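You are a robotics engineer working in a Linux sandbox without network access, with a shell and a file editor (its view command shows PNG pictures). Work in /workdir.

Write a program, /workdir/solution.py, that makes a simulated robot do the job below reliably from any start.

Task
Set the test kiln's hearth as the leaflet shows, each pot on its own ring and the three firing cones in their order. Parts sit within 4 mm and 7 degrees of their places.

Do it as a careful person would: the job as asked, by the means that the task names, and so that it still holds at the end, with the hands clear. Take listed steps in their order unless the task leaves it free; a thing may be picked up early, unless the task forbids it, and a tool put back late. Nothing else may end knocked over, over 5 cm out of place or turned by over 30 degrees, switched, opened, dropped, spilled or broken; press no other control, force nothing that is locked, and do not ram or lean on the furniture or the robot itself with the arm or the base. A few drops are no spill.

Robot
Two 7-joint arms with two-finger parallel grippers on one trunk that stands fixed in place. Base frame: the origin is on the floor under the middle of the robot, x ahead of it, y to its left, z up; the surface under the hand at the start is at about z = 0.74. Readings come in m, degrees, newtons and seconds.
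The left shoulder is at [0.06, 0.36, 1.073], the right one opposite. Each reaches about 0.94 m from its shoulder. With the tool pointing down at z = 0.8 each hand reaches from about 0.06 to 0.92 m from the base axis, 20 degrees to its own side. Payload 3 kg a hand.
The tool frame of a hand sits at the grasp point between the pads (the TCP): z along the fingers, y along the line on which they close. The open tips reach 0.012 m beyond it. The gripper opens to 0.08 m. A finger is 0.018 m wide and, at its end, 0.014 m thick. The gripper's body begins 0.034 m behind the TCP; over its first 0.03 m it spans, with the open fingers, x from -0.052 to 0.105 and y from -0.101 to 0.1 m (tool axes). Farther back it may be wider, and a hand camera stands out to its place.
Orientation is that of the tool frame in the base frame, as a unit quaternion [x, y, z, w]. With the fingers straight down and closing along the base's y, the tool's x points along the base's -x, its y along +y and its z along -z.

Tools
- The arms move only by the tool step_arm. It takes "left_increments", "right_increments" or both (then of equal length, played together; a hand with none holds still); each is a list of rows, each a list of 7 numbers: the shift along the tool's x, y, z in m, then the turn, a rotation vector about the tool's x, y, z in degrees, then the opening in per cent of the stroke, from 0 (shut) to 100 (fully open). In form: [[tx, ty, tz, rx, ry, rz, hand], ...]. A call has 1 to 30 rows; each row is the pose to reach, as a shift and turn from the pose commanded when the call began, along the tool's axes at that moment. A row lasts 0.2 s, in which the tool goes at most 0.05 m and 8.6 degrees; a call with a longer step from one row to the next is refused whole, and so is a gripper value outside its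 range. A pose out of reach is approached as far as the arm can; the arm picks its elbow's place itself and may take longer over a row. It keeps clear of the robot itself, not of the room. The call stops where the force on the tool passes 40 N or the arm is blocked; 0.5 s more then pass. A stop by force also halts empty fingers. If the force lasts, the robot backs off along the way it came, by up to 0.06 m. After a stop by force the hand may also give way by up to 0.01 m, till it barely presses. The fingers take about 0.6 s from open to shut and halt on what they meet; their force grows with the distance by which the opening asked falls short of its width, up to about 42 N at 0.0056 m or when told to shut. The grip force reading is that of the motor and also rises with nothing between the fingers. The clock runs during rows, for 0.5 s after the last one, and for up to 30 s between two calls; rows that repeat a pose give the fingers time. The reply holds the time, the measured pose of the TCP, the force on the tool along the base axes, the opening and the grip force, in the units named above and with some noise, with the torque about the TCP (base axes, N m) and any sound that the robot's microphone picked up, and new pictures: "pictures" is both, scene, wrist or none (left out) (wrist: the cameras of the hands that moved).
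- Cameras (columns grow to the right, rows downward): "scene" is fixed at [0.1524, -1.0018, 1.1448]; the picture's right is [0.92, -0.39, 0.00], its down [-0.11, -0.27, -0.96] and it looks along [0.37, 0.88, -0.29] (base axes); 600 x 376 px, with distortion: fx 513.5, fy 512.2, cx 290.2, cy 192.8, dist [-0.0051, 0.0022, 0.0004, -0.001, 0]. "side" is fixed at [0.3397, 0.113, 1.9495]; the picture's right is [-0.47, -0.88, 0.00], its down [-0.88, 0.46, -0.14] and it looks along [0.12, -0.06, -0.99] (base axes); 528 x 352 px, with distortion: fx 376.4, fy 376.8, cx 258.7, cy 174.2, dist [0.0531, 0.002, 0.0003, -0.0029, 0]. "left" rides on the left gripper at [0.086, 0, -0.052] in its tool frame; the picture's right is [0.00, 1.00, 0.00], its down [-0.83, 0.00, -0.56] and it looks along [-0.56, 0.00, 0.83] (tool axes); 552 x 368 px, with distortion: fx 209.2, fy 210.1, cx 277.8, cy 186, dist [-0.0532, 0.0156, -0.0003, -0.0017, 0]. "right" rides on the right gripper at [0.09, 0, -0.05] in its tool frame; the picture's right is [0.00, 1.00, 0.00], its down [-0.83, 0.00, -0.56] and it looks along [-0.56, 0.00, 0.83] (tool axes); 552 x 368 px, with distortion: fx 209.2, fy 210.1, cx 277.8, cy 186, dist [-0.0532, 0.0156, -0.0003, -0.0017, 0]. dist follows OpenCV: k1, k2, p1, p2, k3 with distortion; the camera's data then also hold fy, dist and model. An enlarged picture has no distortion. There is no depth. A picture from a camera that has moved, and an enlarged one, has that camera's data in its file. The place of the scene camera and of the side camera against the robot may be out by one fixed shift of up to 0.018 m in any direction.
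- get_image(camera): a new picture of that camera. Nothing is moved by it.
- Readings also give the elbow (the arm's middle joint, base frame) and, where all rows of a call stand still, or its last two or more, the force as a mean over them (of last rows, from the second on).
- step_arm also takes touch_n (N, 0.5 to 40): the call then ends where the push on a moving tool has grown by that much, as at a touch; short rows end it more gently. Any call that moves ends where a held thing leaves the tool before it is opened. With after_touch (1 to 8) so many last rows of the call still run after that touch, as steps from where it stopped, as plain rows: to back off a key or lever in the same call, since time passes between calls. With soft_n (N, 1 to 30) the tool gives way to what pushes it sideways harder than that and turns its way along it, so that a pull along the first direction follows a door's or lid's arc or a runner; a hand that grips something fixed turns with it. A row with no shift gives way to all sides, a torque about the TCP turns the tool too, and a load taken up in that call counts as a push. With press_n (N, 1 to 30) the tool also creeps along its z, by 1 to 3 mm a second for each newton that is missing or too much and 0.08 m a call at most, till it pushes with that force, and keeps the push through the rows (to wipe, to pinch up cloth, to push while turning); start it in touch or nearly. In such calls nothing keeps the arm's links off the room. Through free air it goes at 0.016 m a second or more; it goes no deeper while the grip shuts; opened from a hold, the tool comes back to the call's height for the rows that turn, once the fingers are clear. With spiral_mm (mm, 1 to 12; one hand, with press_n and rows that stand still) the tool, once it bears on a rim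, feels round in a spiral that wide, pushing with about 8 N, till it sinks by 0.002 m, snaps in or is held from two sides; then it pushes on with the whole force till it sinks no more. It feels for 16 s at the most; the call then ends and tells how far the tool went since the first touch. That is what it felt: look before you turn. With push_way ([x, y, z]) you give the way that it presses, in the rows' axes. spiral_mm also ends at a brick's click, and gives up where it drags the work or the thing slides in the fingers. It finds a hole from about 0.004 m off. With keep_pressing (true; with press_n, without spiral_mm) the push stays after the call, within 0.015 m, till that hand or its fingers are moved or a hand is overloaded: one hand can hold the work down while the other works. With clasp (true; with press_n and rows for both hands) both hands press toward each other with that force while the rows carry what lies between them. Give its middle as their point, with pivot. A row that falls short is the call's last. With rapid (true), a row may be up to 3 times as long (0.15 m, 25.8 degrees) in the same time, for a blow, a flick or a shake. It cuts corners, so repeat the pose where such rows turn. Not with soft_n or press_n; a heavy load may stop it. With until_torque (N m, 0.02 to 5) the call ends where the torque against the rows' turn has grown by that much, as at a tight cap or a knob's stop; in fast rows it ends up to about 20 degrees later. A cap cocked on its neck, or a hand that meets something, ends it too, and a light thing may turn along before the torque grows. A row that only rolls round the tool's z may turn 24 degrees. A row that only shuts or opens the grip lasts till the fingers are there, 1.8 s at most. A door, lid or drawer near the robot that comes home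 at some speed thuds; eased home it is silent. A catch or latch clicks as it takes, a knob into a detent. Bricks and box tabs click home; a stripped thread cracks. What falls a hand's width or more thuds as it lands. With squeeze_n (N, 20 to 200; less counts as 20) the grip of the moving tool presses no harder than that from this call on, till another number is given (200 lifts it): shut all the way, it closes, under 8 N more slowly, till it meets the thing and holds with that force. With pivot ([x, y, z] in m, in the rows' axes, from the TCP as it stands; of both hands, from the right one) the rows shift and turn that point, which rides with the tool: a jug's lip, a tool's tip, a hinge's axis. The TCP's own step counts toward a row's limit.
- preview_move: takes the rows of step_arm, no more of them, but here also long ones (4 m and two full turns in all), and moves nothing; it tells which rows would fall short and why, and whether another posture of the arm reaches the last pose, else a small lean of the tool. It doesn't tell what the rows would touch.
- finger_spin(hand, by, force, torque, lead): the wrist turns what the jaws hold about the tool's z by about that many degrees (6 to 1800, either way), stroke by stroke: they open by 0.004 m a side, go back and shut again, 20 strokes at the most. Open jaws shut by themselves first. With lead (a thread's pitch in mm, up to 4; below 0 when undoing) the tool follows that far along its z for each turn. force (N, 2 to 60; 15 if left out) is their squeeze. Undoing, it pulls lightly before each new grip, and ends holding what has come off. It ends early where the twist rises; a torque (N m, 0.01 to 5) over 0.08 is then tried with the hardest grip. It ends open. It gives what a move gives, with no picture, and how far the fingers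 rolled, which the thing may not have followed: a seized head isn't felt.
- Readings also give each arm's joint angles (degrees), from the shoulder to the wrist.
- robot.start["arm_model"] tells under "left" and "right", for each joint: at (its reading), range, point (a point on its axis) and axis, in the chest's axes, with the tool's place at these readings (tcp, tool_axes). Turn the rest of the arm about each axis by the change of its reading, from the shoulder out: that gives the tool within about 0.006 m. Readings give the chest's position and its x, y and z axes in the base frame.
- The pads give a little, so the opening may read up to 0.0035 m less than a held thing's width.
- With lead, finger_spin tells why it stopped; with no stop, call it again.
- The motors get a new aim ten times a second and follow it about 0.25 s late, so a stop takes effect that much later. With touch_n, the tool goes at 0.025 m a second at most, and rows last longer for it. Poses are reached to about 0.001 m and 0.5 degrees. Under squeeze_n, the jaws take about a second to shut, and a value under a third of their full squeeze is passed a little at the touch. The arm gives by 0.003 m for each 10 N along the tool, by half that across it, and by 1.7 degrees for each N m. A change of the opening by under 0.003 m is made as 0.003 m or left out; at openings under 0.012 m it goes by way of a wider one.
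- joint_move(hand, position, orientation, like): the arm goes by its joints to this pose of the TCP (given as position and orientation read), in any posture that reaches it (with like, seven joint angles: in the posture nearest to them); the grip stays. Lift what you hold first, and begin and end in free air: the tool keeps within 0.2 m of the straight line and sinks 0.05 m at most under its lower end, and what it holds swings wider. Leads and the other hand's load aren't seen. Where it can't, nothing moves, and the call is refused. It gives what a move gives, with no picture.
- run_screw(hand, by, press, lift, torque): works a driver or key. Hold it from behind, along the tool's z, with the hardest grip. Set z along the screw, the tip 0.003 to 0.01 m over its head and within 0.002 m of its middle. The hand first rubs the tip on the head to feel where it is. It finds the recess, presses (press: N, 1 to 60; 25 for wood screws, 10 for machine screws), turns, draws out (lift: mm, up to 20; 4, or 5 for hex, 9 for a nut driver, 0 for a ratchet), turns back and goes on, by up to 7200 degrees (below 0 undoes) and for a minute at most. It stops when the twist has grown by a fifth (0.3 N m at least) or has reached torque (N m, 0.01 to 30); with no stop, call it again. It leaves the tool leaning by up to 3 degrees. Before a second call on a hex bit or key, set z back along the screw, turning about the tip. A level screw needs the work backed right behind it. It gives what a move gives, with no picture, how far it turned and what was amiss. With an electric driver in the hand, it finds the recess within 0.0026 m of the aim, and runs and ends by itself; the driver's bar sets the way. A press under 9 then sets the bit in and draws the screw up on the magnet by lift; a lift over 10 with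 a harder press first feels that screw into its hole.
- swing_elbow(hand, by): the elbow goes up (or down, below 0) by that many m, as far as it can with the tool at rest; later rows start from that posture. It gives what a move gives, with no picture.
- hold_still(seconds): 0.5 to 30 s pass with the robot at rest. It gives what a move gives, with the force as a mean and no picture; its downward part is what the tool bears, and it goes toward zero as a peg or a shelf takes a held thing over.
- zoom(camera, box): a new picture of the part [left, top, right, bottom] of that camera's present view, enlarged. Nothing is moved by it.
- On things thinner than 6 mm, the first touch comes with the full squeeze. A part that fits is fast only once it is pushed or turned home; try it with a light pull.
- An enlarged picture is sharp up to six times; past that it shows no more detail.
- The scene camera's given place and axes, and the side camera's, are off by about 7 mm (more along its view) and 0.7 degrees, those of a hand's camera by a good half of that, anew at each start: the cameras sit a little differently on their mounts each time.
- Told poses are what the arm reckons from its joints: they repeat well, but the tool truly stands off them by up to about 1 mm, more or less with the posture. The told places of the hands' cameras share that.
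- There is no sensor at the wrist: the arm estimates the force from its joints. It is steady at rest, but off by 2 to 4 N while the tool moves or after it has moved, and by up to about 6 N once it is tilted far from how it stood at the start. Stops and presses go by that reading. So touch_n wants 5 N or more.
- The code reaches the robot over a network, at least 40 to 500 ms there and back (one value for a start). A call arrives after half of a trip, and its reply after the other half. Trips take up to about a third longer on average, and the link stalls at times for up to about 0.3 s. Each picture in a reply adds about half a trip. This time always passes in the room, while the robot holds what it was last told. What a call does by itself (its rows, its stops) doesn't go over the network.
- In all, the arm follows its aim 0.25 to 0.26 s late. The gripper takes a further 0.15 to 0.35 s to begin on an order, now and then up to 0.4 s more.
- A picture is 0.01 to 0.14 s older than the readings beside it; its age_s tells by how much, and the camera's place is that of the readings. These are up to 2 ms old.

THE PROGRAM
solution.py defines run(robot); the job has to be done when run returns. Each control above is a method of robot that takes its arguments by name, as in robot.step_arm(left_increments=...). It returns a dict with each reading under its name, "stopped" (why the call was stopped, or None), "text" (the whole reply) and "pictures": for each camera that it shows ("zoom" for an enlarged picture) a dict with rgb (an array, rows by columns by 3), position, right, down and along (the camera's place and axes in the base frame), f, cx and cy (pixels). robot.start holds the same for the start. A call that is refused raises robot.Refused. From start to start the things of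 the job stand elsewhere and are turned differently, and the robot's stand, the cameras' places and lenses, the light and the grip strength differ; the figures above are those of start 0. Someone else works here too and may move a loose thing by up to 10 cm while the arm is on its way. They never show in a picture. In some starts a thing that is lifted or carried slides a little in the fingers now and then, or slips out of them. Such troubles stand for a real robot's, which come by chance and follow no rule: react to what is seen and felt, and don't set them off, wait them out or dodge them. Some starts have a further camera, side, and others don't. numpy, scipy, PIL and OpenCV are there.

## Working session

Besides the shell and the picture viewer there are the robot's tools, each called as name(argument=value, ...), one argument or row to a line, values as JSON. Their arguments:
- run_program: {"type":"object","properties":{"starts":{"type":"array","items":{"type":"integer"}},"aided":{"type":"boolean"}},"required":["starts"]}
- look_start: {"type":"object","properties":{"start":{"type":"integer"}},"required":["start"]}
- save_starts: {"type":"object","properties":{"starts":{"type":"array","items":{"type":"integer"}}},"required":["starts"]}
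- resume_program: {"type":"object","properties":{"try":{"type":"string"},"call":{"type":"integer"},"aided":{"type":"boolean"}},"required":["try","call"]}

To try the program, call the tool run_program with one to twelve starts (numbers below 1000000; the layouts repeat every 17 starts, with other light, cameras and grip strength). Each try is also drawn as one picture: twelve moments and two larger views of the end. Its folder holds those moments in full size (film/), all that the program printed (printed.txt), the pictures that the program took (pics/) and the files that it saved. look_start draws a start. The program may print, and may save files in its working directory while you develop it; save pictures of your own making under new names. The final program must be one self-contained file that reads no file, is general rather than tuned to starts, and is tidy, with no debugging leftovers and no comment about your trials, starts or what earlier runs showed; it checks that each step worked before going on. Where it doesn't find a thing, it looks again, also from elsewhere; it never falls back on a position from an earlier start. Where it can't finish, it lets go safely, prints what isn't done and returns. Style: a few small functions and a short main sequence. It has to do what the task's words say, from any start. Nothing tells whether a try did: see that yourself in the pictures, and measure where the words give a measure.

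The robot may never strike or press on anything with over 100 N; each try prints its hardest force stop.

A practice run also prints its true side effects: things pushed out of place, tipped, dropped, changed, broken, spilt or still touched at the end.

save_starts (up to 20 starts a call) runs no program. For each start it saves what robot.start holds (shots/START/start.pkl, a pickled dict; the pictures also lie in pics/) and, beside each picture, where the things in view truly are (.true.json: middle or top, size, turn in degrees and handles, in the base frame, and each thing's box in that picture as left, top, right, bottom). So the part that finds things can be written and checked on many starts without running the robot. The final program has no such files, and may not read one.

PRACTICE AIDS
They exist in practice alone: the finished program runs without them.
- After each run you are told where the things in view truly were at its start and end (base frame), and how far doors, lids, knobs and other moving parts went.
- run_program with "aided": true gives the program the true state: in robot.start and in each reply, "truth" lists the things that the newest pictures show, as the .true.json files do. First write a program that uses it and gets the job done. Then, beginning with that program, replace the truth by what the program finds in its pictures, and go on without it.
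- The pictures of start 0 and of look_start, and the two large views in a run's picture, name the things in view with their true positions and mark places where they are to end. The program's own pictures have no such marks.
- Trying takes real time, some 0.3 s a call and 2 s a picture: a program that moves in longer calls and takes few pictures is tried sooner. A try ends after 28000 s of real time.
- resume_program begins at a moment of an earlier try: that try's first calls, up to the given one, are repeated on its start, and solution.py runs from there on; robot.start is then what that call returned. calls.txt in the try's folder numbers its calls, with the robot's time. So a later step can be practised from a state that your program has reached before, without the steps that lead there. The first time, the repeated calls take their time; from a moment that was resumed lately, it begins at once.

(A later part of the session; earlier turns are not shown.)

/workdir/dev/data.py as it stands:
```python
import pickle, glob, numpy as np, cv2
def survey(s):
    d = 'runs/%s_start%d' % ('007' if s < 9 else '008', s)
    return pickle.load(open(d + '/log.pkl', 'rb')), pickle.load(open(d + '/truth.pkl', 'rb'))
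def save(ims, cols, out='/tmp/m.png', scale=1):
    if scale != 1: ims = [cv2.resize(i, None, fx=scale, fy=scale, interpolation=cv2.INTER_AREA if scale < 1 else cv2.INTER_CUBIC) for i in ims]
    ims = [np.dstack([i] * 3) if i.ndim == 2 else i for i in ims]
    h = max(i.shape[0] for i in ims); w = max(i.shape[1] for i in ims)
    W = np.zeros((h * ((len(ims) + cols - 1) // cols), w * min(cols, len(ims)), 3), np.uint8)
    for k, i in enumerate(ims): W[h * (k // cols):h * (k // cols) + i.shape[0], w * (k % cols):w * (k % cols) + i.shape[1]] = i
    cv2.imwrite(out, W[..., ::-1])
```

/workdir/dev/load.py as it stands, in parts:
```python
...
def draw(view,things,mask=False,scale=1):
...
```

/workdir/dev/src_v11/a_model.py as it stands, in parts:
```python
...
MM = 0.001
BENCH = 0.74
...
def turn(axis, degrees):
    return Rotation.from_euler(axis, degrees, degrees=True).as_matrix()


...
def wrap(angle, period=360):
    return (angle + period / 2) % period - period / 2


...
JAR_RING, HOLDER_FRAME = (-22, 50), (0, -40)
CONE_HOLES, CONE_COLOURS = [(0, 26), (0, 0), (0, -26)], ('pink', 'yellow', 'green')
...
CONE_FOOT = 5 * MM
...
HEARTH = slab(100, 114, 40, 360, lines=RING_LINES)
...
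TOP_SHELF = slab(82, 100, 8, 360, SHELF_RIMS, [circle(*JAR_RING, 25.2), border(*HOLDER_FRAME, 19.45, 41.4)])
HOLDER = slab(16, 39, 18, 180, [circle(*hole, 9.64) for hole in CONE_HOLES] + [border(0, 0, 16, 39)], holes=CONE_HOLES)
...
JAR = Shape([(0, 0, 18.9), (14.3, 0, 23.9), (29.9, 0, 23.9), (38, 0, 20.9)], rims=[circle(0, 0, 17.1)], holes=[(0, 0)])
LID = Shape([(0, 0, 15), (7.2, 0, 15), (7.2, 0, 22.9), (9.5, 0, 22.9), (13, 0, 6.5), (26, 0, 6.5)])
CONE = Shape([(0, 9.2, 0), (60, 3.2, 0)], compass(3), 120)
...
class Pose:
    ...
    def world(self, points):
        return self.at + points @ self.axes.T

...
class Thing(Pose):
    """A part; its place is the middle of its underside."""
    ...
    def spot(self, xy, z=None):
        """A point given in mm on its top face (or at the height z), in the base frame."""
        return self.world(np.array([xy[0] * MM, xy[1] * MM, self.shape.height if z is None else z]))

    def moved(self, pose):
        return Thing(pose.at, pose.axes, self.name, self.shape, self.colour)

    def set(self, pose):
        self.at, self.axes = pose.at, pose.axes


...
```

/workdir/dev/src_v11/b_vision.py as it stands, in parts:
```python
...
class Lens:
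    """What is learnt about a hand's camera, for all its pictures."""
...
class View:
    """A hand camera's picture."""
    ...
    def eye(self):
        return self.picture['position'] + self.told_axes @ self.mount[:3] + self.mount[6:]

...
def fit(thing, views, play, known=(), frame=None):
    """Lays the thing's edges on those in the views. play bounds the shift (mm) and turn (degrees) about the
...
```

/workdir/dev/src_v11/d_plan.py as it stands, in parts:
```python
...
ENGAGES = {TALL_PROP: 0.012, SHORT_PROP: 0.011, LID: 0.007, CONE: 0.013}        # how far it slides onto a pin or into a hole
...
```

View /tmp/m.png

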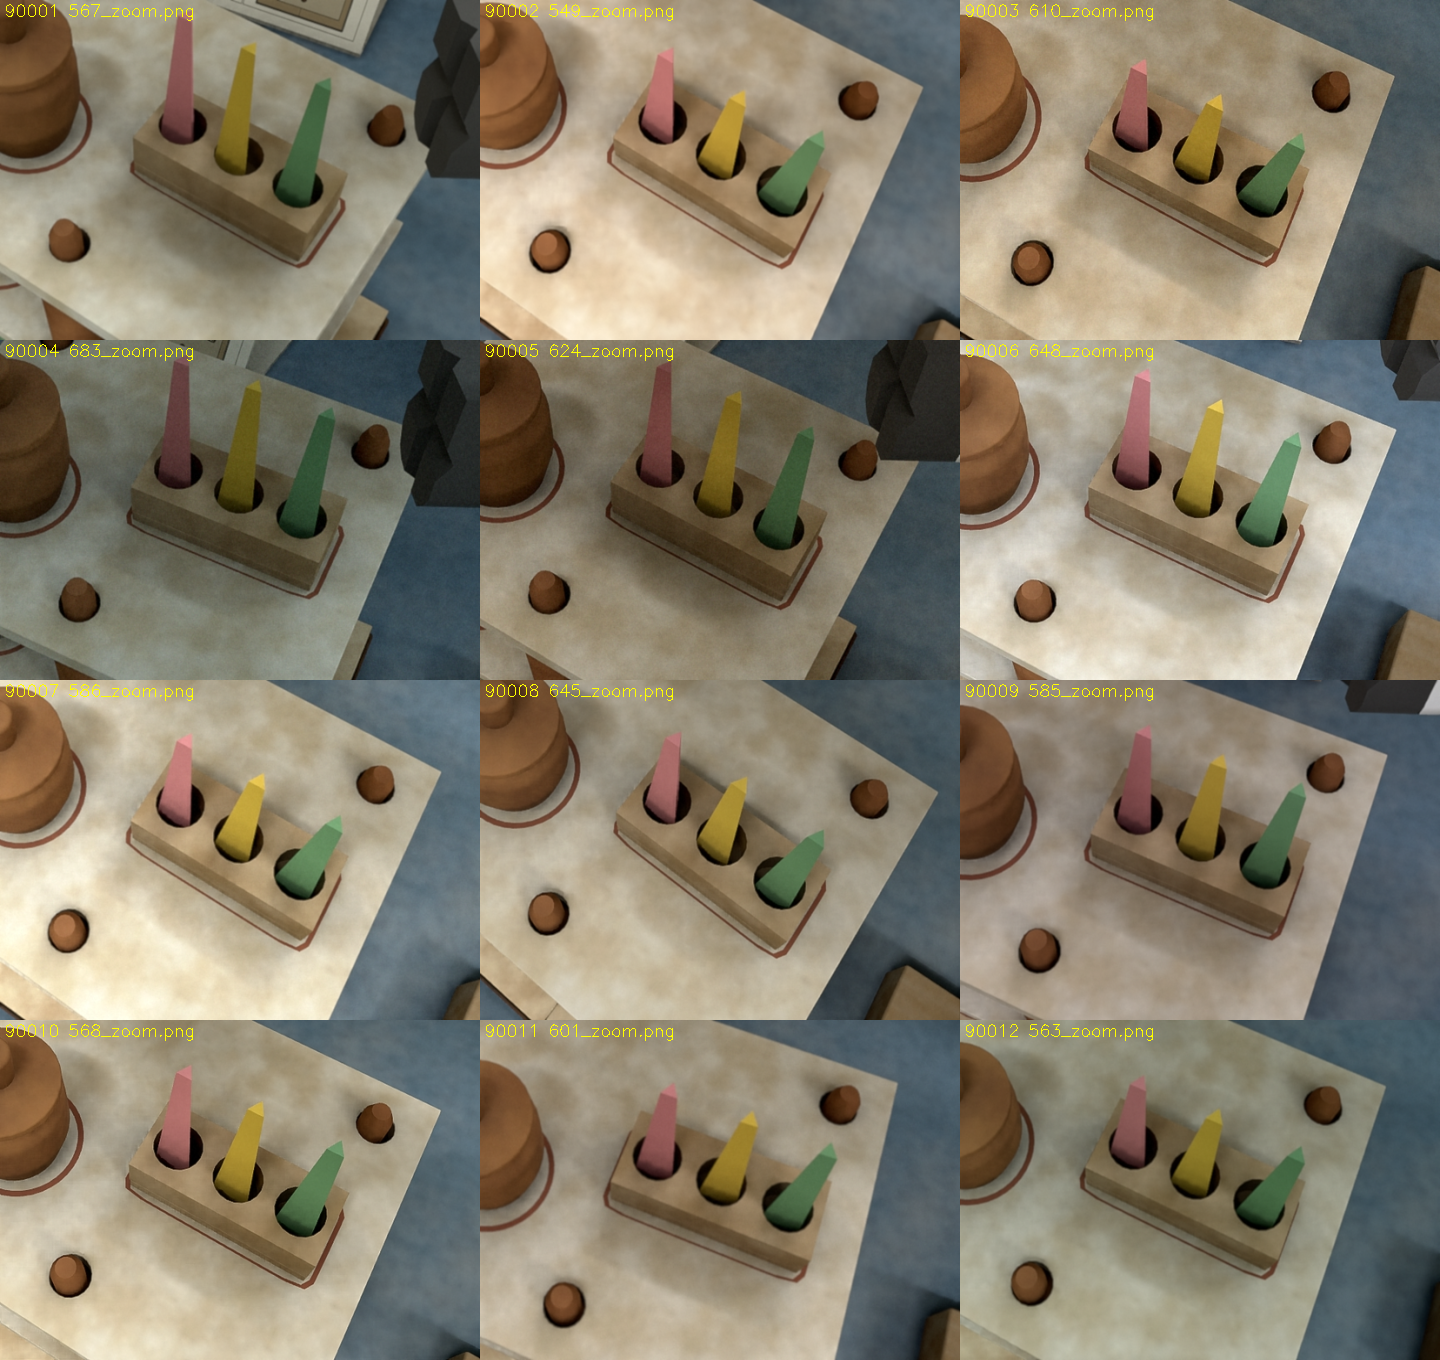

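```bash
cd /workdir && grep -n "^def \|^class " solution.py | head -150; sed -n '/^def fit(/,/^def /p' solution.py; sed -n '/^class View/,/^def /p' solution.py | head -90; for d in runs/051_*; do echo == $d; cat $d/printed.txt | tail -8; done
```

```text
18:def turn(axis, degrees):
22:def spin(vector):
26:def unit(vector):
30:def wrap(angle, period=360):
34:def compass(count):
39:def oblong(half_x, half_y):
43:def circle(x, y, radius):
47:def border(x, y, half_x, half_y):
55:class Shape:
78:def prop_shape(body):
82:def slab(half_x, half_y, height, period, rims=(), lines=(), holes=()):
129:class Pose:
159:class Thing(Pose):
188:def part(name, shape, colour):
192:def turned(axis, degrees):
202:class Lens:
208:class View:
269:def frusta(shape):
273:def sample(image, pixels):
277:def plan_view(views, masks, colour, grid, z):
284:def cuts(thing):
297:def stencils(thing, cut, yaw, cell, half):
316:def search(thing, views, span, known=(), cell=0.003):
344:def find(thing, poses, views, span, known=()):
363:def gaps(points, thing):
374:def outline(thing, view):
398:def features(thing, view):
416:class Trace:
458:def nudged(thing, twist, frame):
463:def fit(thing, views, play, known=(), frame=None):
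501:def hides(other, thing, view):
516:class Trouble(Exception):
520:class Blocked(Trouble):
528:class OutOfReach(Blocked):
532:class Lost(Trouble):
540:def pointing(at, yaw=0, lean=0):
545:def alike(one, other, metres, degrees):
549:def block(xs, ys, zs):
553:def hand_outline(opening):
564:class Arm:
714:def shell(xs, ys, zs):
731:def finger_points(opening):
737:def arm_points(arm, pose):
744:def surface(thing):
752:def disc(radius, cell=CELL):
756:class Relief:
789:class Grip:
799:def endwise(length, radius):
837:class Plan:
849:def holding(grip, yaw, lean):
855:def easiest(arm, relief, pose, holds, opening):
861:def plans(arms, relief, thing, goal):
884:class ShelfPlan:
892:def hinged(y, degrees):
897:def shelf_holding(side, slant, offset):
903:def levering(shelf, plan):
915:def landing(goal, side):
920:def leaving(goal, plan):
927:def shelf_plans(arm, room, things, shelf, goal):
946:def within_reach(arm, pose):
952:def viewpoint(arm, target, distance, swing=0, lean=0):
958:def parking(arm):
962:def overview(arm, yaw=0):
968:def pictures_from(arm, poses, *zoom):
979:def first_look(arms, hearth):
999:def calibrate(arms, views, hearth):
1021:def room_heights(views, things):
1037:def cones_in(rack, views):
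1048:class Bench:
1206:class NoWay(Trouble):
1213:def seated(thing, goal, slack=1.0):
1218:def over(thing, tool, gap):
1224:def choose(bench, thing, goal):
1234:def approach(bench, arm, thing, above, opening):
1246:def take(bench, plan, thing):
1266:def feel_held(bench, plan):
1273:def put(bench, plan, goal):
1300:def let_go(bench, plan, thing):
1317:def transfer(bench, thing, goal):
1331:def lay_shelf(bench, shelf, goal):
1353:def take_shelf(bench, plan, shelf, path):
1375:def ease_off(arm, path):
1384:def put_shelf(bench, plan, goal):
1414:def recovering(bench):
1427:def bring(bench, thing, goal):
1446:def stand_up(bench, thing):
1454:def open_bench(bench, thing, reliefs, lanes):
1464:def releases(thing):
1475:def free_spots(bench, thing, later, lanes=np.zeros((1, 3)), worst=np.inf):
1496:def fingertips_on(bench, relief, thing):
1508:def tugs(bench, thing):
1522:def wedged(bench, thing):
1526:def tug(bench, thing):
1543:def clear_around(bench, thing):
1556:def make_room(bench):
1579:def leaflet(bench):
1595:def set_level(bench, parts):
1608:def run(robot):
def fit(thing, views, play, known=(), frame=None):
    """Lays the thing's edges on those in the views. play bounds the shift (mm) and turn (degrees) about the
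    frame's axes; without it, the thing stays on its level. Returns the share of its features that were found."""
    frame, level = frame or Pose(thing.middle), None if play else thing.at[2]
    play = play or (5, 5, 1, 0, 0, 10 * bool(thing.shape.period or not thing.upright))
    play = np.r_[MM * np.array(play[:3], float), np.radians(play[3:])]
    masks = [view.clear([other for other in known if hides(other, thing, view)]) for view in views]
    floor = max((other.spot((0, 0))[2] - 0.001 for other in known if other.shape.holes and not gaps(thing.at, other)), default=0)
    draws = np.random.default_rng(0).uniform(-1, 1, (3000, 6))
    lever = thing.shape.radius if thing.upright else thing.shape.height / 2
    state, share = np.zeros(6), 0
    for width in (1, 0.5, 0.25, 0.1, 0, 0, 0):
        here = nudged(thing, state * play, frame)
        reach = max(1.2 * width * (play[:3].max() + play[3:].max() * lever), 0.001)
        traces = [trace for trace in (Trace(here, view, mask, reach, floor) for view, mask in zip(views, masks)) if len(trace.points)]
        if sum(len(trace.points) for trace in traces) < 12:
            return 0
        slopes = [np.array([trace.shifts(nudged(thing, (state + 0.01 * axis) * play, frame)) for axis in np.eye(6)]) / 0.01
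                  for trace in traces]
        if width:
            tries = width * draws
            scores = sum(trace.score(tries @ slope) for trace, slope in zip(traces, slopes))
            state = state + tries[np.argmax(scores * (1 - 0.03 * ((state + tries) ** 2 * (play > 0)).sum(1)))]
            continue
        offsets, strength = (np.concatenate(part) for part in zip(*(trace.peaks() for trace in traces)))
        noise = np.concatenate([np.full(len(trace.points), 0.0002 + 0.3 / trace.scale) for trace in traces])
        slope, step = np.concatenate(slopes, 1).T / noise[:, None], np.zeros(6)
        for _ in range(5):
            misfit = offsets / noise - slope @ step
            weights = strength / (1 + misfit ** 2)
            step = np.linalg.solve(slope.T * weights @ slope + 4 * np.eye(6), slope.T * weights @ (offsets / noise) - 4 * state)
        state, share = state + step, np.mean((np.abs(misfit) < 2) & (strength > 0.25))
    seen = nudged(thing, state * play, frame)
    drift = seen.at[2] - level if level else 0
    thing.set(seen + -drift * UP)
    return share - 40 * max(abs(drift) - 0.003, 0)


def hides(other, thing, view):
class View:
    """A hand camera's picture."""

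    def __init__(self, picture, lens, hand_parts):
        self.picture, self.lens, self.mount, self.hand_parts = picture, lens, lens.mount, hand_parts
        u, _, v = np.linalg.svd(np.array([picture['right'], picture['down'], picture['along']], float).T)
        self.told_axes = u @ v
        self.rgb = cv2.GaussianBlur(picture['rgb'].astype(np.float32), (0, 0), 0.7)
        self.likeness = {}

    @property
    def eye(self):
        return self.picture['position'] + self.told_axes @ self.mount[:3] + self.mount[6:]

    def project(self, points):
        local = (points - self.eye) @ (self.told_axes @ spin(self.mount[3:6]))
        x, y = (np.clip(local[..., k] / np.maximum(local[..., 2], 1e-3), -4, 4) for k in (0, 1))
        k1, k2, p1, p2, _ = self.picture.get('dist', [0] * 5)
        r = np.minimum(x * x + y * y, 3)
        gain = 1 + k1 * r + k2 * r * r
        x, y = x * gain + 2 * p1 * x * y + p2 * (r + 2 * x * x), y * gain + p1 * (r + 2 * y * y) + 2 * p2 * x * y
        f = self.picture['f']
        return np.stack([self.picture['cx'] + f * x, self.picture['cy'] + self.picture.get('fy', f) * y], -1)

    def scale(self, point):
        """Pixels per metre at that point."""
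        return self.picture['f'] / max((point - self.eye) @ self.told_axes[:, 2], 0.02)

    def clear(self, things=()):
        """1 where neither the hand nor one of these things is in the way."""
        mask = np.ones(self.rgb.shape[:2], np.float32)
        for solid in self.hand_parts + [thing.world(pair) for thing in things for pair in frusta(thing.shape)]:
            cv2.fillConvexPoly(mask, cv2.convexHull(self.project(solid).round().astype(np.int32)), 0)
        return cv2.erode(mask, np.ones((3, 3)))

    def like(self, colour):
        """How likely each pixel is to have that colour."""
        if not self.likeness:
            r, g, b = np.log(self.rgb + 12).transpose(2, 0, 1)
            tone = np.dstack([r - g, g - b, (r + g + b) / 3])
            if self.lens.bench is None:
                blueness = -tone[..., 0] - tone[..., 1]
                self.lens.bench = np.median(tone[np.abs(blueness - np.percentile(blueness, 92)) < 0.05], 0)
            tone -= self.lens.bench
            odds = {name: np.exp(-0.5 * (((tone - mean) / spread) ** 2).sum(2)) for name, (mean, spread) in COLOURS.items()}
            total = sum(odds.values()) + 1e-3
            for name, value in odds.items():
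                value = value + sum(weight * odds[other] for other, weight in ALSO_LOOKS.get(name, {}).items())
                self.likeness[name] = (value / total).astype(np.float32)
            line = cv2.morphologyEx(g, cv2.MORPH_BLACKHAT, np.ones((7, 7)))
            self.likeness['line'] = np.clip(line / 0.15, 0, 1)
        return self.likeness[colour]

    def coloured(self, thing, colour, known):
        """The share of that colour in the picture where the thing should be; nan if it is mostly out of sight."""
        hiding = [other for other in known if hides(other, thing, self)]
        shown = self.clear(hiding) - self.clear(hiding + [thing])
        whole = cv2.contourArea(cv2.convexHull(self.project(thing.points).astype(np.float32)))
        return (self.like(colour) * shown).sum() / shown.sum() if shown.sum() > 0.4 * whole + 30 else np.nan


def frusta(shape):
== runs/051_start90001
the red cup is not where it was
== runs/051_start90002
== runs/051_start90003
the jar is not where it was
== runs/051_start90004
the red cup is not where it was
== runs/051_start90005
== runs/051_start90006
the black bottle slipped from the fingers
the blue bottle slipped from the fingers
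== runs/051_start90007
== runs/051_start90008
the white cup is not where it was
the jar slipped from the fingers
== runs/051_start90009
== runs/051_start90010
== runs/051_start90011
== runs/051_start90012
```

View /workdir/runs/051_start90001/film.png

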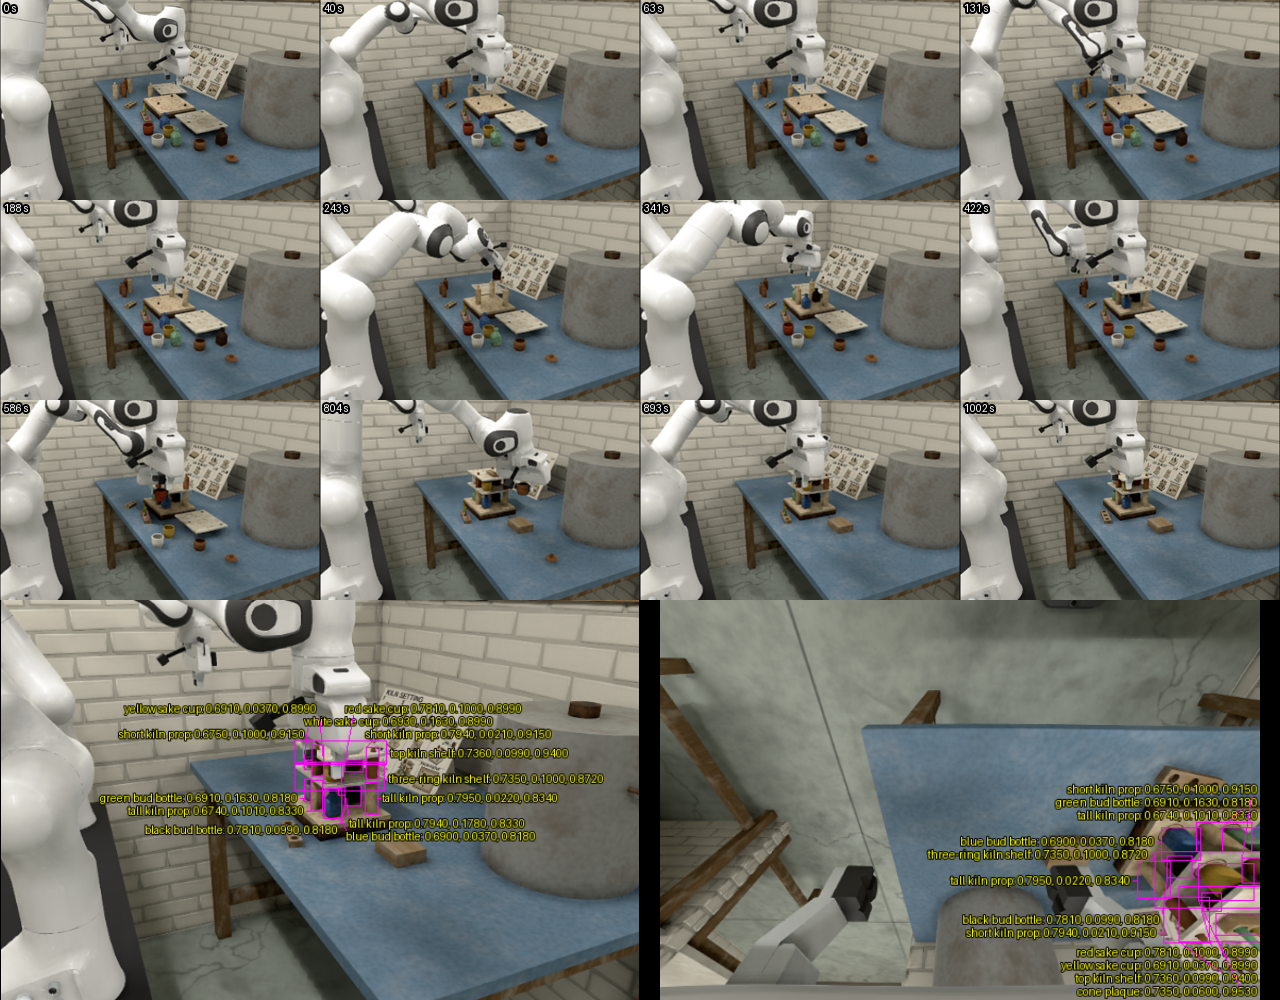

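```bash
cd /workdir && sed -n '/^def parking/,/^def overview/p' solution.py; sed -n '/^def leaflet/,$p' solution.py; sed -n '/^class Lens/,/^class View/p' solution.py; sed -n '/^class Pose/,/^def part/p' solution.py; sed -n '/^def slab/,/^class Pose/p' solution.py; tail -8 runs/051_start90001/calls.txt | cut -c1-260; ls runs/051_start90001/pics | sort -n | tail -40 | tr '\n' ' '
```

```text
def parking(arm):
    return pointing((0.45, 0.42 * arm.sign, 1.08))


def overview(arm, yaw=0):
def leaflet(bench):
    """The parts in the leaflet's order, each with its place."""
    first = HEARTH.height
    second = first + 0.088 + MIDDLE_SHELF.height
    third = second + 0.060 + TOP_SHELF.height
    steps = [('tall prop', first, PINS), ('black bottle', first, [BACK_RING]), ('green bottle', first, [LEFT_RING]),
             ('blue bottle', first, [RIGHT_RING]), ('three-ring shelf', second - MIDDLE_SHELF.height, [(0, 0)]),
             ('short prop', second, PINS), ('red cup', second, [BACK_RING]), ('white cup', second, [LEFT_RING]),
             ('yellow cup', second, [RIGHT_RING]), ('top shelf', third - TOP_SHELF.height, [(0, 0)]),
             ('cone holder', third, [HOLDER_FRAME]), ('jar', third, [JAR_RING]),
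             ('lid', third + JAR.height - ENGAGES[LID], [JAR_RING])]
    steps += [(colour + ' cone', third + CONE_FOOT, [np.add(HOLDER_FRAME, hole)]) for colour, hole in zip(CONE_COLOURS, CONE_HOLES)]
    return {thing: Pose(bench.hearth.spot(place, level), bench.hearth.axes) for name, level, places in steps
            for thing, place in zip(sorted(bench.named(name), key=lambda thing: thing.at[1]), places)}


def set_level(bench, parts):
    """Sets the parts that stand on one level, looks them over and sets again what is off."""
    make_room(bench)
    for _ in range(3):
        for thing in parts:
            if thing in bench.to_do():
                bring(bench, thing, bench.goals[thing])
        bench.inspect([thing for thing in parts if not thing.shelf])
        if not set(parts) & set(bench.to_do()):
            return
    raise Trouble('a level would not stay as it was set')


def run(robot):
    bench = Bench(robot)
    try:
        bench.survey()
        bench.goals = leaflet(bench)
        parts = list(bench.goals)
        middle, top = (k for k, thing in enumerate(parts) if thing.shelf)
        for level in (parts[:middle], parts[middle:top], parts[top:]):
            set_level(bench, level)
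    except Exception as trouble:
        print(f'Stopped because {trouble}. Not set:', ', '.join(thing.name for thing in bench.to_do()) or 'all parts')
    with suppress(Trouble, robot.Refused):
        bench.park()
class Lens:
    """What is learnt about a hand's camera, for all its pictures."""
    mount: np.ndarray = field(default_factory=lambda: np.zeros(9))         # its shift and turn, and its arm's offset
    bench: np.ndarray = None                                               # the tone in which it shows the bench


class View:
class Pose:
    at: np.ndarray = field(default_factory=lambda: np.zeros(3))
    axes: np.ndarray = field(default_factory=lambda: np.eye(3))

    def __matmul__(self, other):
        return Pose(self.world(other.at), self.axes @ other.axes)

    def __add__(self, shift):
        return Pose(self.at + shift, self.axes)

    def inverse(self):
        return Pose(-self.at @ self.axes, self.axes.T)

    def world(self, points):
        return self.at + points @ self.axes.T

    @property
    def upright(self):
        return self.axes[2, 2] > 0.99

    @property
    def fallen(self):
        return self.axes[2, 2] < 0.6

    @property
    def yaw(self):
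        return np.degrees(np.arctan2(self.axes[1, 0], self.axes[0, 0]))


@dataclass(eq=False)
class Thing(Pose):
    """A part; its place is the middle of its underside."""
    name: str = ''
    shape: Shape = None
    colour: str = ''

    @property
    def middle(self):
        return self.spot((0, 0), self.shape.height / 2)

    @property
    def shelf(self):
        return self.shape in (MIDDLE_SHELF, TOP_SHELF)

    @property
    def points(self):
        return self.world(self.shape.loops.reshape(-1, 3))

    def spot(self, xy, z=None):
        """A point given in mm on its top face (or at the height z), in the base frame."""
        return self.world(np.array([xy[0] * MM, xy[1] * MM, self.shape.height if z is None else z]))

    def moved(self, pose):
        return Thing(pose.at, pose.axes, self.name, self.shape, self.colour)

    def set(self, pose):
        self.at, self.axes = pose.at, pose.axes


def part(name, shape, colour):
def slab(half_x, half_y, height, period, rims=(), lines=(), holes=()):
    return Shape([(0, 1, 0), (height, 1, 0)], oblong(half_x, half_y), period, rims, lines, holes)


PINS = [(60, -78), (60, 78), (-60, 0)]
BACK_RING, LEFT_RING, RIGHT_RING = RINGS = [(46, 0), (-44, 64), (-44, -64)]
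JAR_RING, HOLDER_FRAME = (-22, 50), (0, -40)
CONE_HOLES, CONE_COLOURS = [(0, 26), (0, 0), (0, -26)], ('pink', 'yellow', 'green')
RACK_HOLES = [(0, 46.8), (0, 0), (0, -46.8)]
CONE_FOOT = 5 * MM

RING_LINES = [circle(*ring, 25.2) for ring in RINGS]
SHELF_RIMS = [circle(*pin, 8) for pin in PINS] + [border(0, 0, 82, 100)]
HEARTH = slab(100, 114, 40, 360, lines=RING_LINES)
MIDDLE_SHELF = slab(82, 100, 8, 360, SHELF_RIMS, RING_LINES)
TOP_SHELF = slab(82, 100, 8, 360, SHELF_RIMS, [circle(*JAR_RING, 25.2), border(*HOLDER_FRAME, 19.45, 41.4)])
HOLDER = slab(16, 39, 18, 180, [circle(*hole, 9.64) for hole in CONE_HOLES] + [border(0, 0, 16, 39)], holes=CONE_HOLES)
RACK = slab(17, 65, 18, 180, [circle(*hole, 10.2) for hole in RACK_HOLES] + [border(0, 0, 17, 65)], holes=RACK_HOLES)
STAND = slab(41, 50, 35, 180)
TALL_PROP, SHORT_PROP = prop_shape(88), prop_shape(60)
BOTTLE = Shape([(0, 9.2, 8.1), (9, 12.4, 6.3), (42.7, 12.4, 6.3), (46, 10.5, 7.7), (62.7, 0, 8.7), (68.2, 0, 8.7),
                (74.7, 0, 10.5), (76, 0, 9.6)], oblong(1, 1), 90)
CUP = Shape([(0, 0, 17.7), (15.5, 0, 23.3), (23, 0, 24.3), (46, 0, 24.9)], rims=[circle(0, 0, 24.9), circle(0, 0, 20.7)])
JAR = Shape([(0, 0, 18.9), (14.3, 0, 23.9), (29.9, 0, 23.9), (38, 0, 20.9)], rims=[circle(0, 0, 17.1)], holes=[(0, 0)])
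LID = Shape([(0, 0, 15), (7.2, 0, 15), (7.2, 0, 22.9), (9.5, 0, 22.9), (13, 0, 6.5), (26, 0, 6.5)])
CONE = Shape([(0, 9.2, 0), (60, 3.2, 0)], compass(3), 120)

# Log colour against the bench's blue: (red - green, green - blue, brightness), then the spread of each.
COLOURS = {
    'bench': ((0.00, 0.00, -0.1), (0.05, 0.05, 0.45)),
    'white': ((0.22, 0.22, 0.2), (0.04, 0.04, 0.60)),
    'brick': ((0.29, 0.30, 0.4), (0.04, 0.04, 0.45)),
    'tan': ((0.31, 0.39, 0.0), (0.06, 0.06, 0.50)),
    'brown': ((0.57, 0.58, -0.5), (0.10, 0.13, 0.45)),
    'black': ((0.50, 0.30, -1.35), (0.12, 0.11, 0.28)),
    'shade': ((0.35, 0.12, -1.9), (0.25, 0.12, 0.25)),
    'green': ((-0.09, 0.42, -0.25), (0.08, 0.12, 0.55)),
    'blue': ((-0.17, -0.22, -0.5), (0.07, 0.07, 0.50)),
    'red': ((1.10, 0.45, -1.0), (0.22, 0.15, 0.55)),
    'yellow': ((0.44, 1.00, -0.5), (0.12, 0.25, 0.65)),
    'pink': ((0.62, 0.13, -0.15), (0.12, 0.07, 0.40)),
}
ALSO_LOOKS = {'tan': {'brick': 0.6}, 'brick': {'tan': 0.6}, 'white': {'brick': 0.3}, 'black': {'shade': 0.8},
              'brown': {'black': 0.4, 'shade': 0.4}, 'red': {'shade': 0.5, 'black': 0.2}, 'yellow': {'shade': 0.4}}


@dataclass(eq=False)
class Pose:
514 994.4 s step_arm
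515 994.7 s zoom
516 995.4 s zoom
517 996.0 s zoom
518 996.7 s zoom
519 997.3 s zoom
520 997.9 s zoom
521 1001.4 s step_arm
511_zoom.json 511_zoom.png 517_zoom.json 517_zoom.png 522_left.json 522_left.png 524_zoom.json 524_zoom.png 525_zoom.json 525_zoom.png 533_zoom.json 533_zoom.png 534_zoom.json 534_zoom.png 540_zoom.json 540_zoom.png 545_left.json 545_left.png 547_zoom.json 547_zoom.png 548_zoom.json 548_zoom.png 556_zoom.json 556_zoom.png 557_zoom.json 557_zoom.png 562_zoom.json 562_zoom.png 567_zoom.json 567_zoom.png 568_zoom.json 568_zoom.png 569_zoom.json 569_zoom.png 570_zoom.json 570_zoom.png 571_zoom.json 571_zoom.png 572_zoom.json 572_zoom.png 
```

```bash
cd /workdir && cat > /tmp/meas.py <<'EOF'
import sys,json,os
exec(open('/workdir/dev/load.py').read())
ims=[]
for d in sorted(glob.glob('/workdir/runs/051_*')):
    fs=sorted(glob.glob(d+'/pics/*_zoom.png'),key=lambda f:int(os.path.basename(f).split('_')[0]))[-6:]
    lens=Lens(); V=[]
    for f in fs:
        p={k:np.array(v) if isinstance(v,list) else v for k,v in json.load(open(f[:-3]+'json')).items()}
        p['rgb']=cv2.imread(f)[...,::-1].copy(); V.append(View(p,lens,[]))
    def centre(v,z):
        h,w=v.picture['rgb'].shape[:2]; p=v.picture
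        r=v.told_axes@np.array([(w/2-p['cx'])/p['f'],(h/2-p['cy'])/p['f'],1]); return v.eye+r*(z-v.eye[2])/r[2]
    top=BENCH+HEARTH.height+0.088+0.060+0.016
    hc,jc=centre(V[0],top+0.009),centre(V[1],top+0.019)
    best=None
    for yaw in np.arange(-24,25,6):
        ax=turn('z',yaw); at=np.r_[hc[:2],top-0.008]-ax@np.r_[np.array(HOLDER_FRAME)*MM,0]
        sh=Thing(at,ax,'top shelf',TOP_SHELF,'white')
        s=fit(sh,V,(7,7,3,0.5,0.5,4)); s=fit(sh,V,(2,2,2,0.5,0.5,1))
        if best is None or s>best[0]: best=(s,sh)
    s,sh=best
    H=Thing(sh.spot(HOLDER_FRAME),sh.axes,'cone holder',HOLDER,'brick'); J=Thing(sh.spot(JAR_RING),sh.axes,'jar',JAR,'brown')
    Ld=Thing(sh.spot(JAR_RING,0.008+JAR.height-ENGAGES[LID]),sh.axes,'lid',LID,'brown')
    cones=[Thing(sh.spot(np.add(HOLDER_FRAME,h),0.008+CONE_FOOT),sh.axes,c+' cone',CONE,c) for c,h in zip(CONE_COLOURS,CONE_HOLES)]
    allt=[sh,H,J,Ld]+cones
    out=f'{d[-5:]} shelf {s:.2f} |'
    for t,vs in ((H,V[:1]),(J,V[1:2]),(Ld,V[2:3])):
        g=Pose(t.at.copy(),t.axes.copy()); s=fit(t,vs,(5,5,0.2,0,0,8 if t is H else 0),[o for o in allt if o is not t])
        out+=f' {t.name} {np.linalg.norm((t.at-g.at)[:2])/MM:.1f}mm'+(f' {wrap(t.yaw-g.yaw,180):+.1f}deg' if t is H else '')+f' ({s:.2f})'
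    for t,v in zip(cones,V[3:]):
        g=Pose(t.at.copy(),t.axes.copy()); b=None
        for y in range(0,120,20):
            c=t.moved(Pose(g.at,g.axes@turn('z',y))); s=fit(c,[v,V[0]],(3,3,0.2,8,8,12),[o for o in allt if o is not t])
            if b is None or s>b[0]: b=(s,c)
        t.set(b[1]); out+=f' | {t.colour} {np.linalg.norm((t.middle-g.world(np.array([0,0,0.03])))[:2])/MM:.1f}mm {np.degrees(np.arccos(min(1,t.axes[:,2]@sh.axes[:,2]))):.1f}deg ({b[0]:.2f})'
    print(out,flush=True)
    ims.append(cv2.resize(np.ascontiguousarray(draw(V[0],allt)),(480,340),interpolation=cv2.INTER_AREA))
cv2.imwrite('/tmp/m.png',np.vstack([np.hstack(ims[i:i+3]) for i in range(0,12,3)])[...,::-1])
fs=sorted(glob.glob('/workdir/runs/051_start90001/pics/*_zoom.png'),key=lambda f:int(os.path.basename(f).split('_')[0]))[-6:]
cv2.imwrite('/tmp/j.png',np.hstack([cv2.resize(cv2.imread(f)[::-1,::-1].copy(),(552,368)) for f in (fs[1],'/workdir/runs/051_start90001/pics/545_left.png')]))
EOF
python3 /tmp/meas.py
```

```text
90001 shelf 0.64 | cone holder 1.0mm +0.3deg (0.97) jar 1.3mm (0.96) lid 1.1mm (0.90) | pink 1.1mm 1.2deg (1.00) | yellow 1.9mm 1.9deg (1.00) | green 0.4mm 2.3deg (1.00)
90002 shelf 0.69 | cone holder 0.9mm -0.4deg (0.99) jar 1.0mm (0.98) lid 0.8mm (0.86) | pink 1.6mm 0.3deg (1.00) | yellow 1.6mm 2.7deg (1.00) | green 1.8mm 1.8deg (1.00)
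90003 shelf 0.68 | cone holder 0.3mm +0.6deg (0.99) jar 1.5mm (0.94) lid 1.4mm (0.84) | pink 0.6mm 2.1deg (1.00) | yellow 0.7mm 1.6deg (1.00) | green 0.4mm 1.4deg (1.00)
90004 shelf 0.67 | cone holder 0.7mm +0.1deg (0.94) jar 0.9mm (0.98) lid 0.7mm (0.92) | pink 2.6mm 2.2deg (0.57) | yellow 1.9mm 3.6deg (0.66) | green 1.3mm 2.5deg (0.65)
90005 shelf 0.71 | cone holder 0.6mm -0.3deg (0.99) jar 0.6mm (0.98) lid 1.5mm (0.96) | pink 0.4mm 0.9deg (1.00) | yellow 0.4mm 0.1deg (1.00) | green 0.3mm 0.7deg (1.00)
90006 shelf 0.69 | cone holder 0.9mm +0.2deg (0.99) jar 0.9mm (0.98) lid 0.9mm (0.89) | pink 0.9mm 1.1deg (1.00) | yellow 0.9mm 1.8deg (1.00) | green 0.8mm 1.9deg (1.00)
90007 shelf 0.68 | cone holder 0.3mm +0.4deg (0.99) jar 1.6mm (1.00) lid 1.4mm (0.68) | pink 0.9mm 1.6deg (1.00) | yellow 1.4mm 2.5deg (1.00) | green 1.3mm 2.0deg (1.00)
90008 shelf 0.66 | cone holder 1.1mm +0.2deg (0.98) jar 1.2mm (0.94) lid 1.4mm (0.74) | pink 1.3mm 1.0deg (1.00) | yellow 1.7mm 2.0deg (1.00) | green 0.4mm 2.0deg (1.00)
90009 shelf 0.67 | cone holder 0.9mm -0.5deg (0.99) jar 1.7mm (0.96) lid 1.9mm (0.67) | pink 0.8mm 1.9deg (1.00) | yellow 0.7mm 3.0deg (1.00) | green 0.8mm 2.3deg (1.00)
90010 shelf 0.68 | cone holder 0.8mm +0.5deg (0.99) jar 2.0mm (0.98) lid 1.2mm (0.91) | pink 0.6mm 1.6deg (1.00) | yellow 0.9mm 1.9deg (1.00) | green 0.2mm 1.8deg (1.00)
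90011 shelf 0.69 | cone holder 0.5mm -0.2deg (1.00) jar 1.4mm (1.00) lid 1.9mm (0.76) | pink 2.0mm 2.6deg (1.00) | yellow 2.1mm 2.4deg (1.00) | green 0.7mm 2.3deg (1.00)
90012 shelf 0.68 | cone holder 0.3mm +0.3deg (0.96) jar 1.6mm (0.91) lid 1.6mm (0.72) | pink 0.9mm 2.0deg (1.00) | yellow 1.2mm 2.7deg (1.00) | green 0.9mm 2.0deg (1.00)
```

View /tmp/m.png

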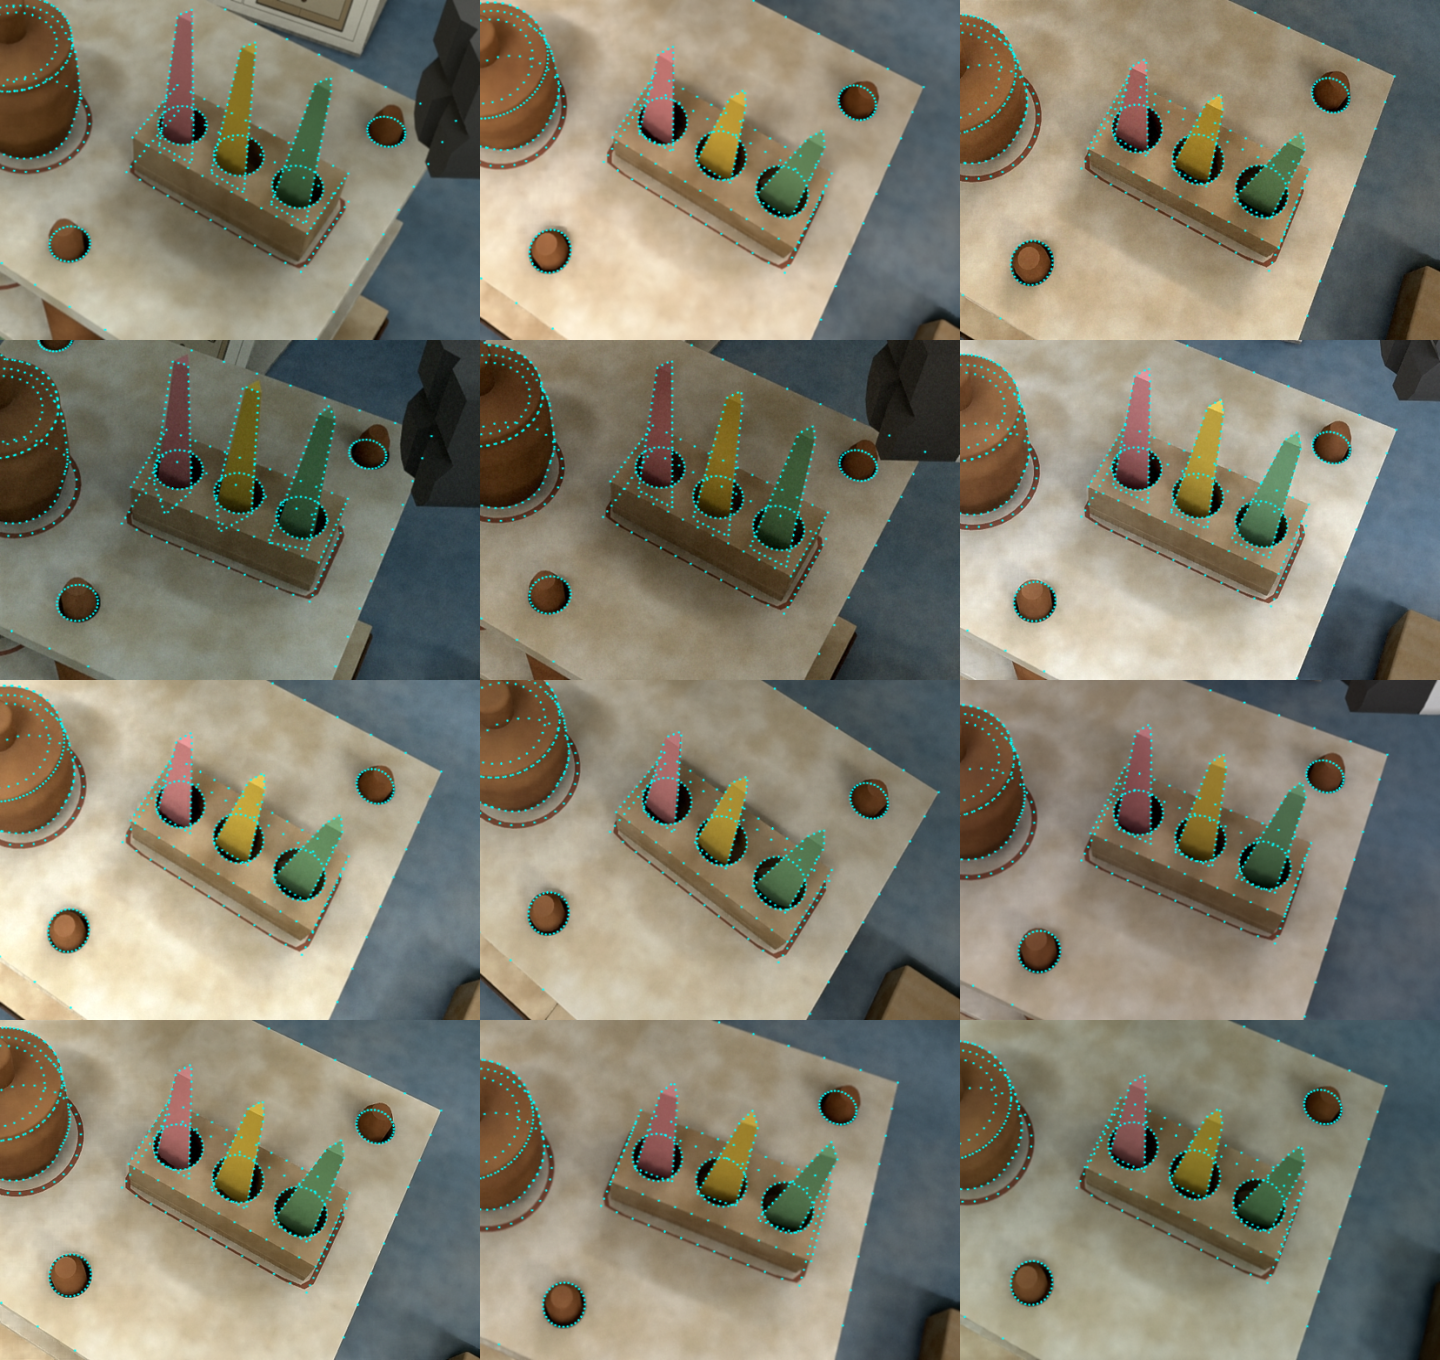

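View /tmp/j.png

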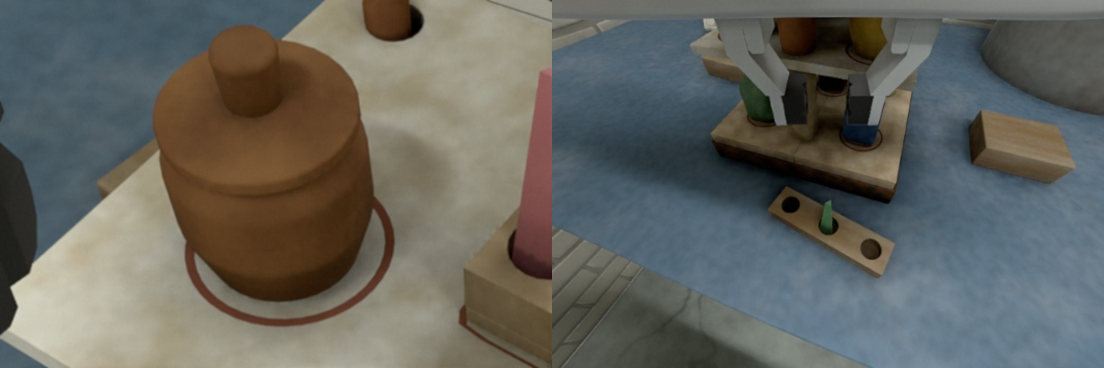

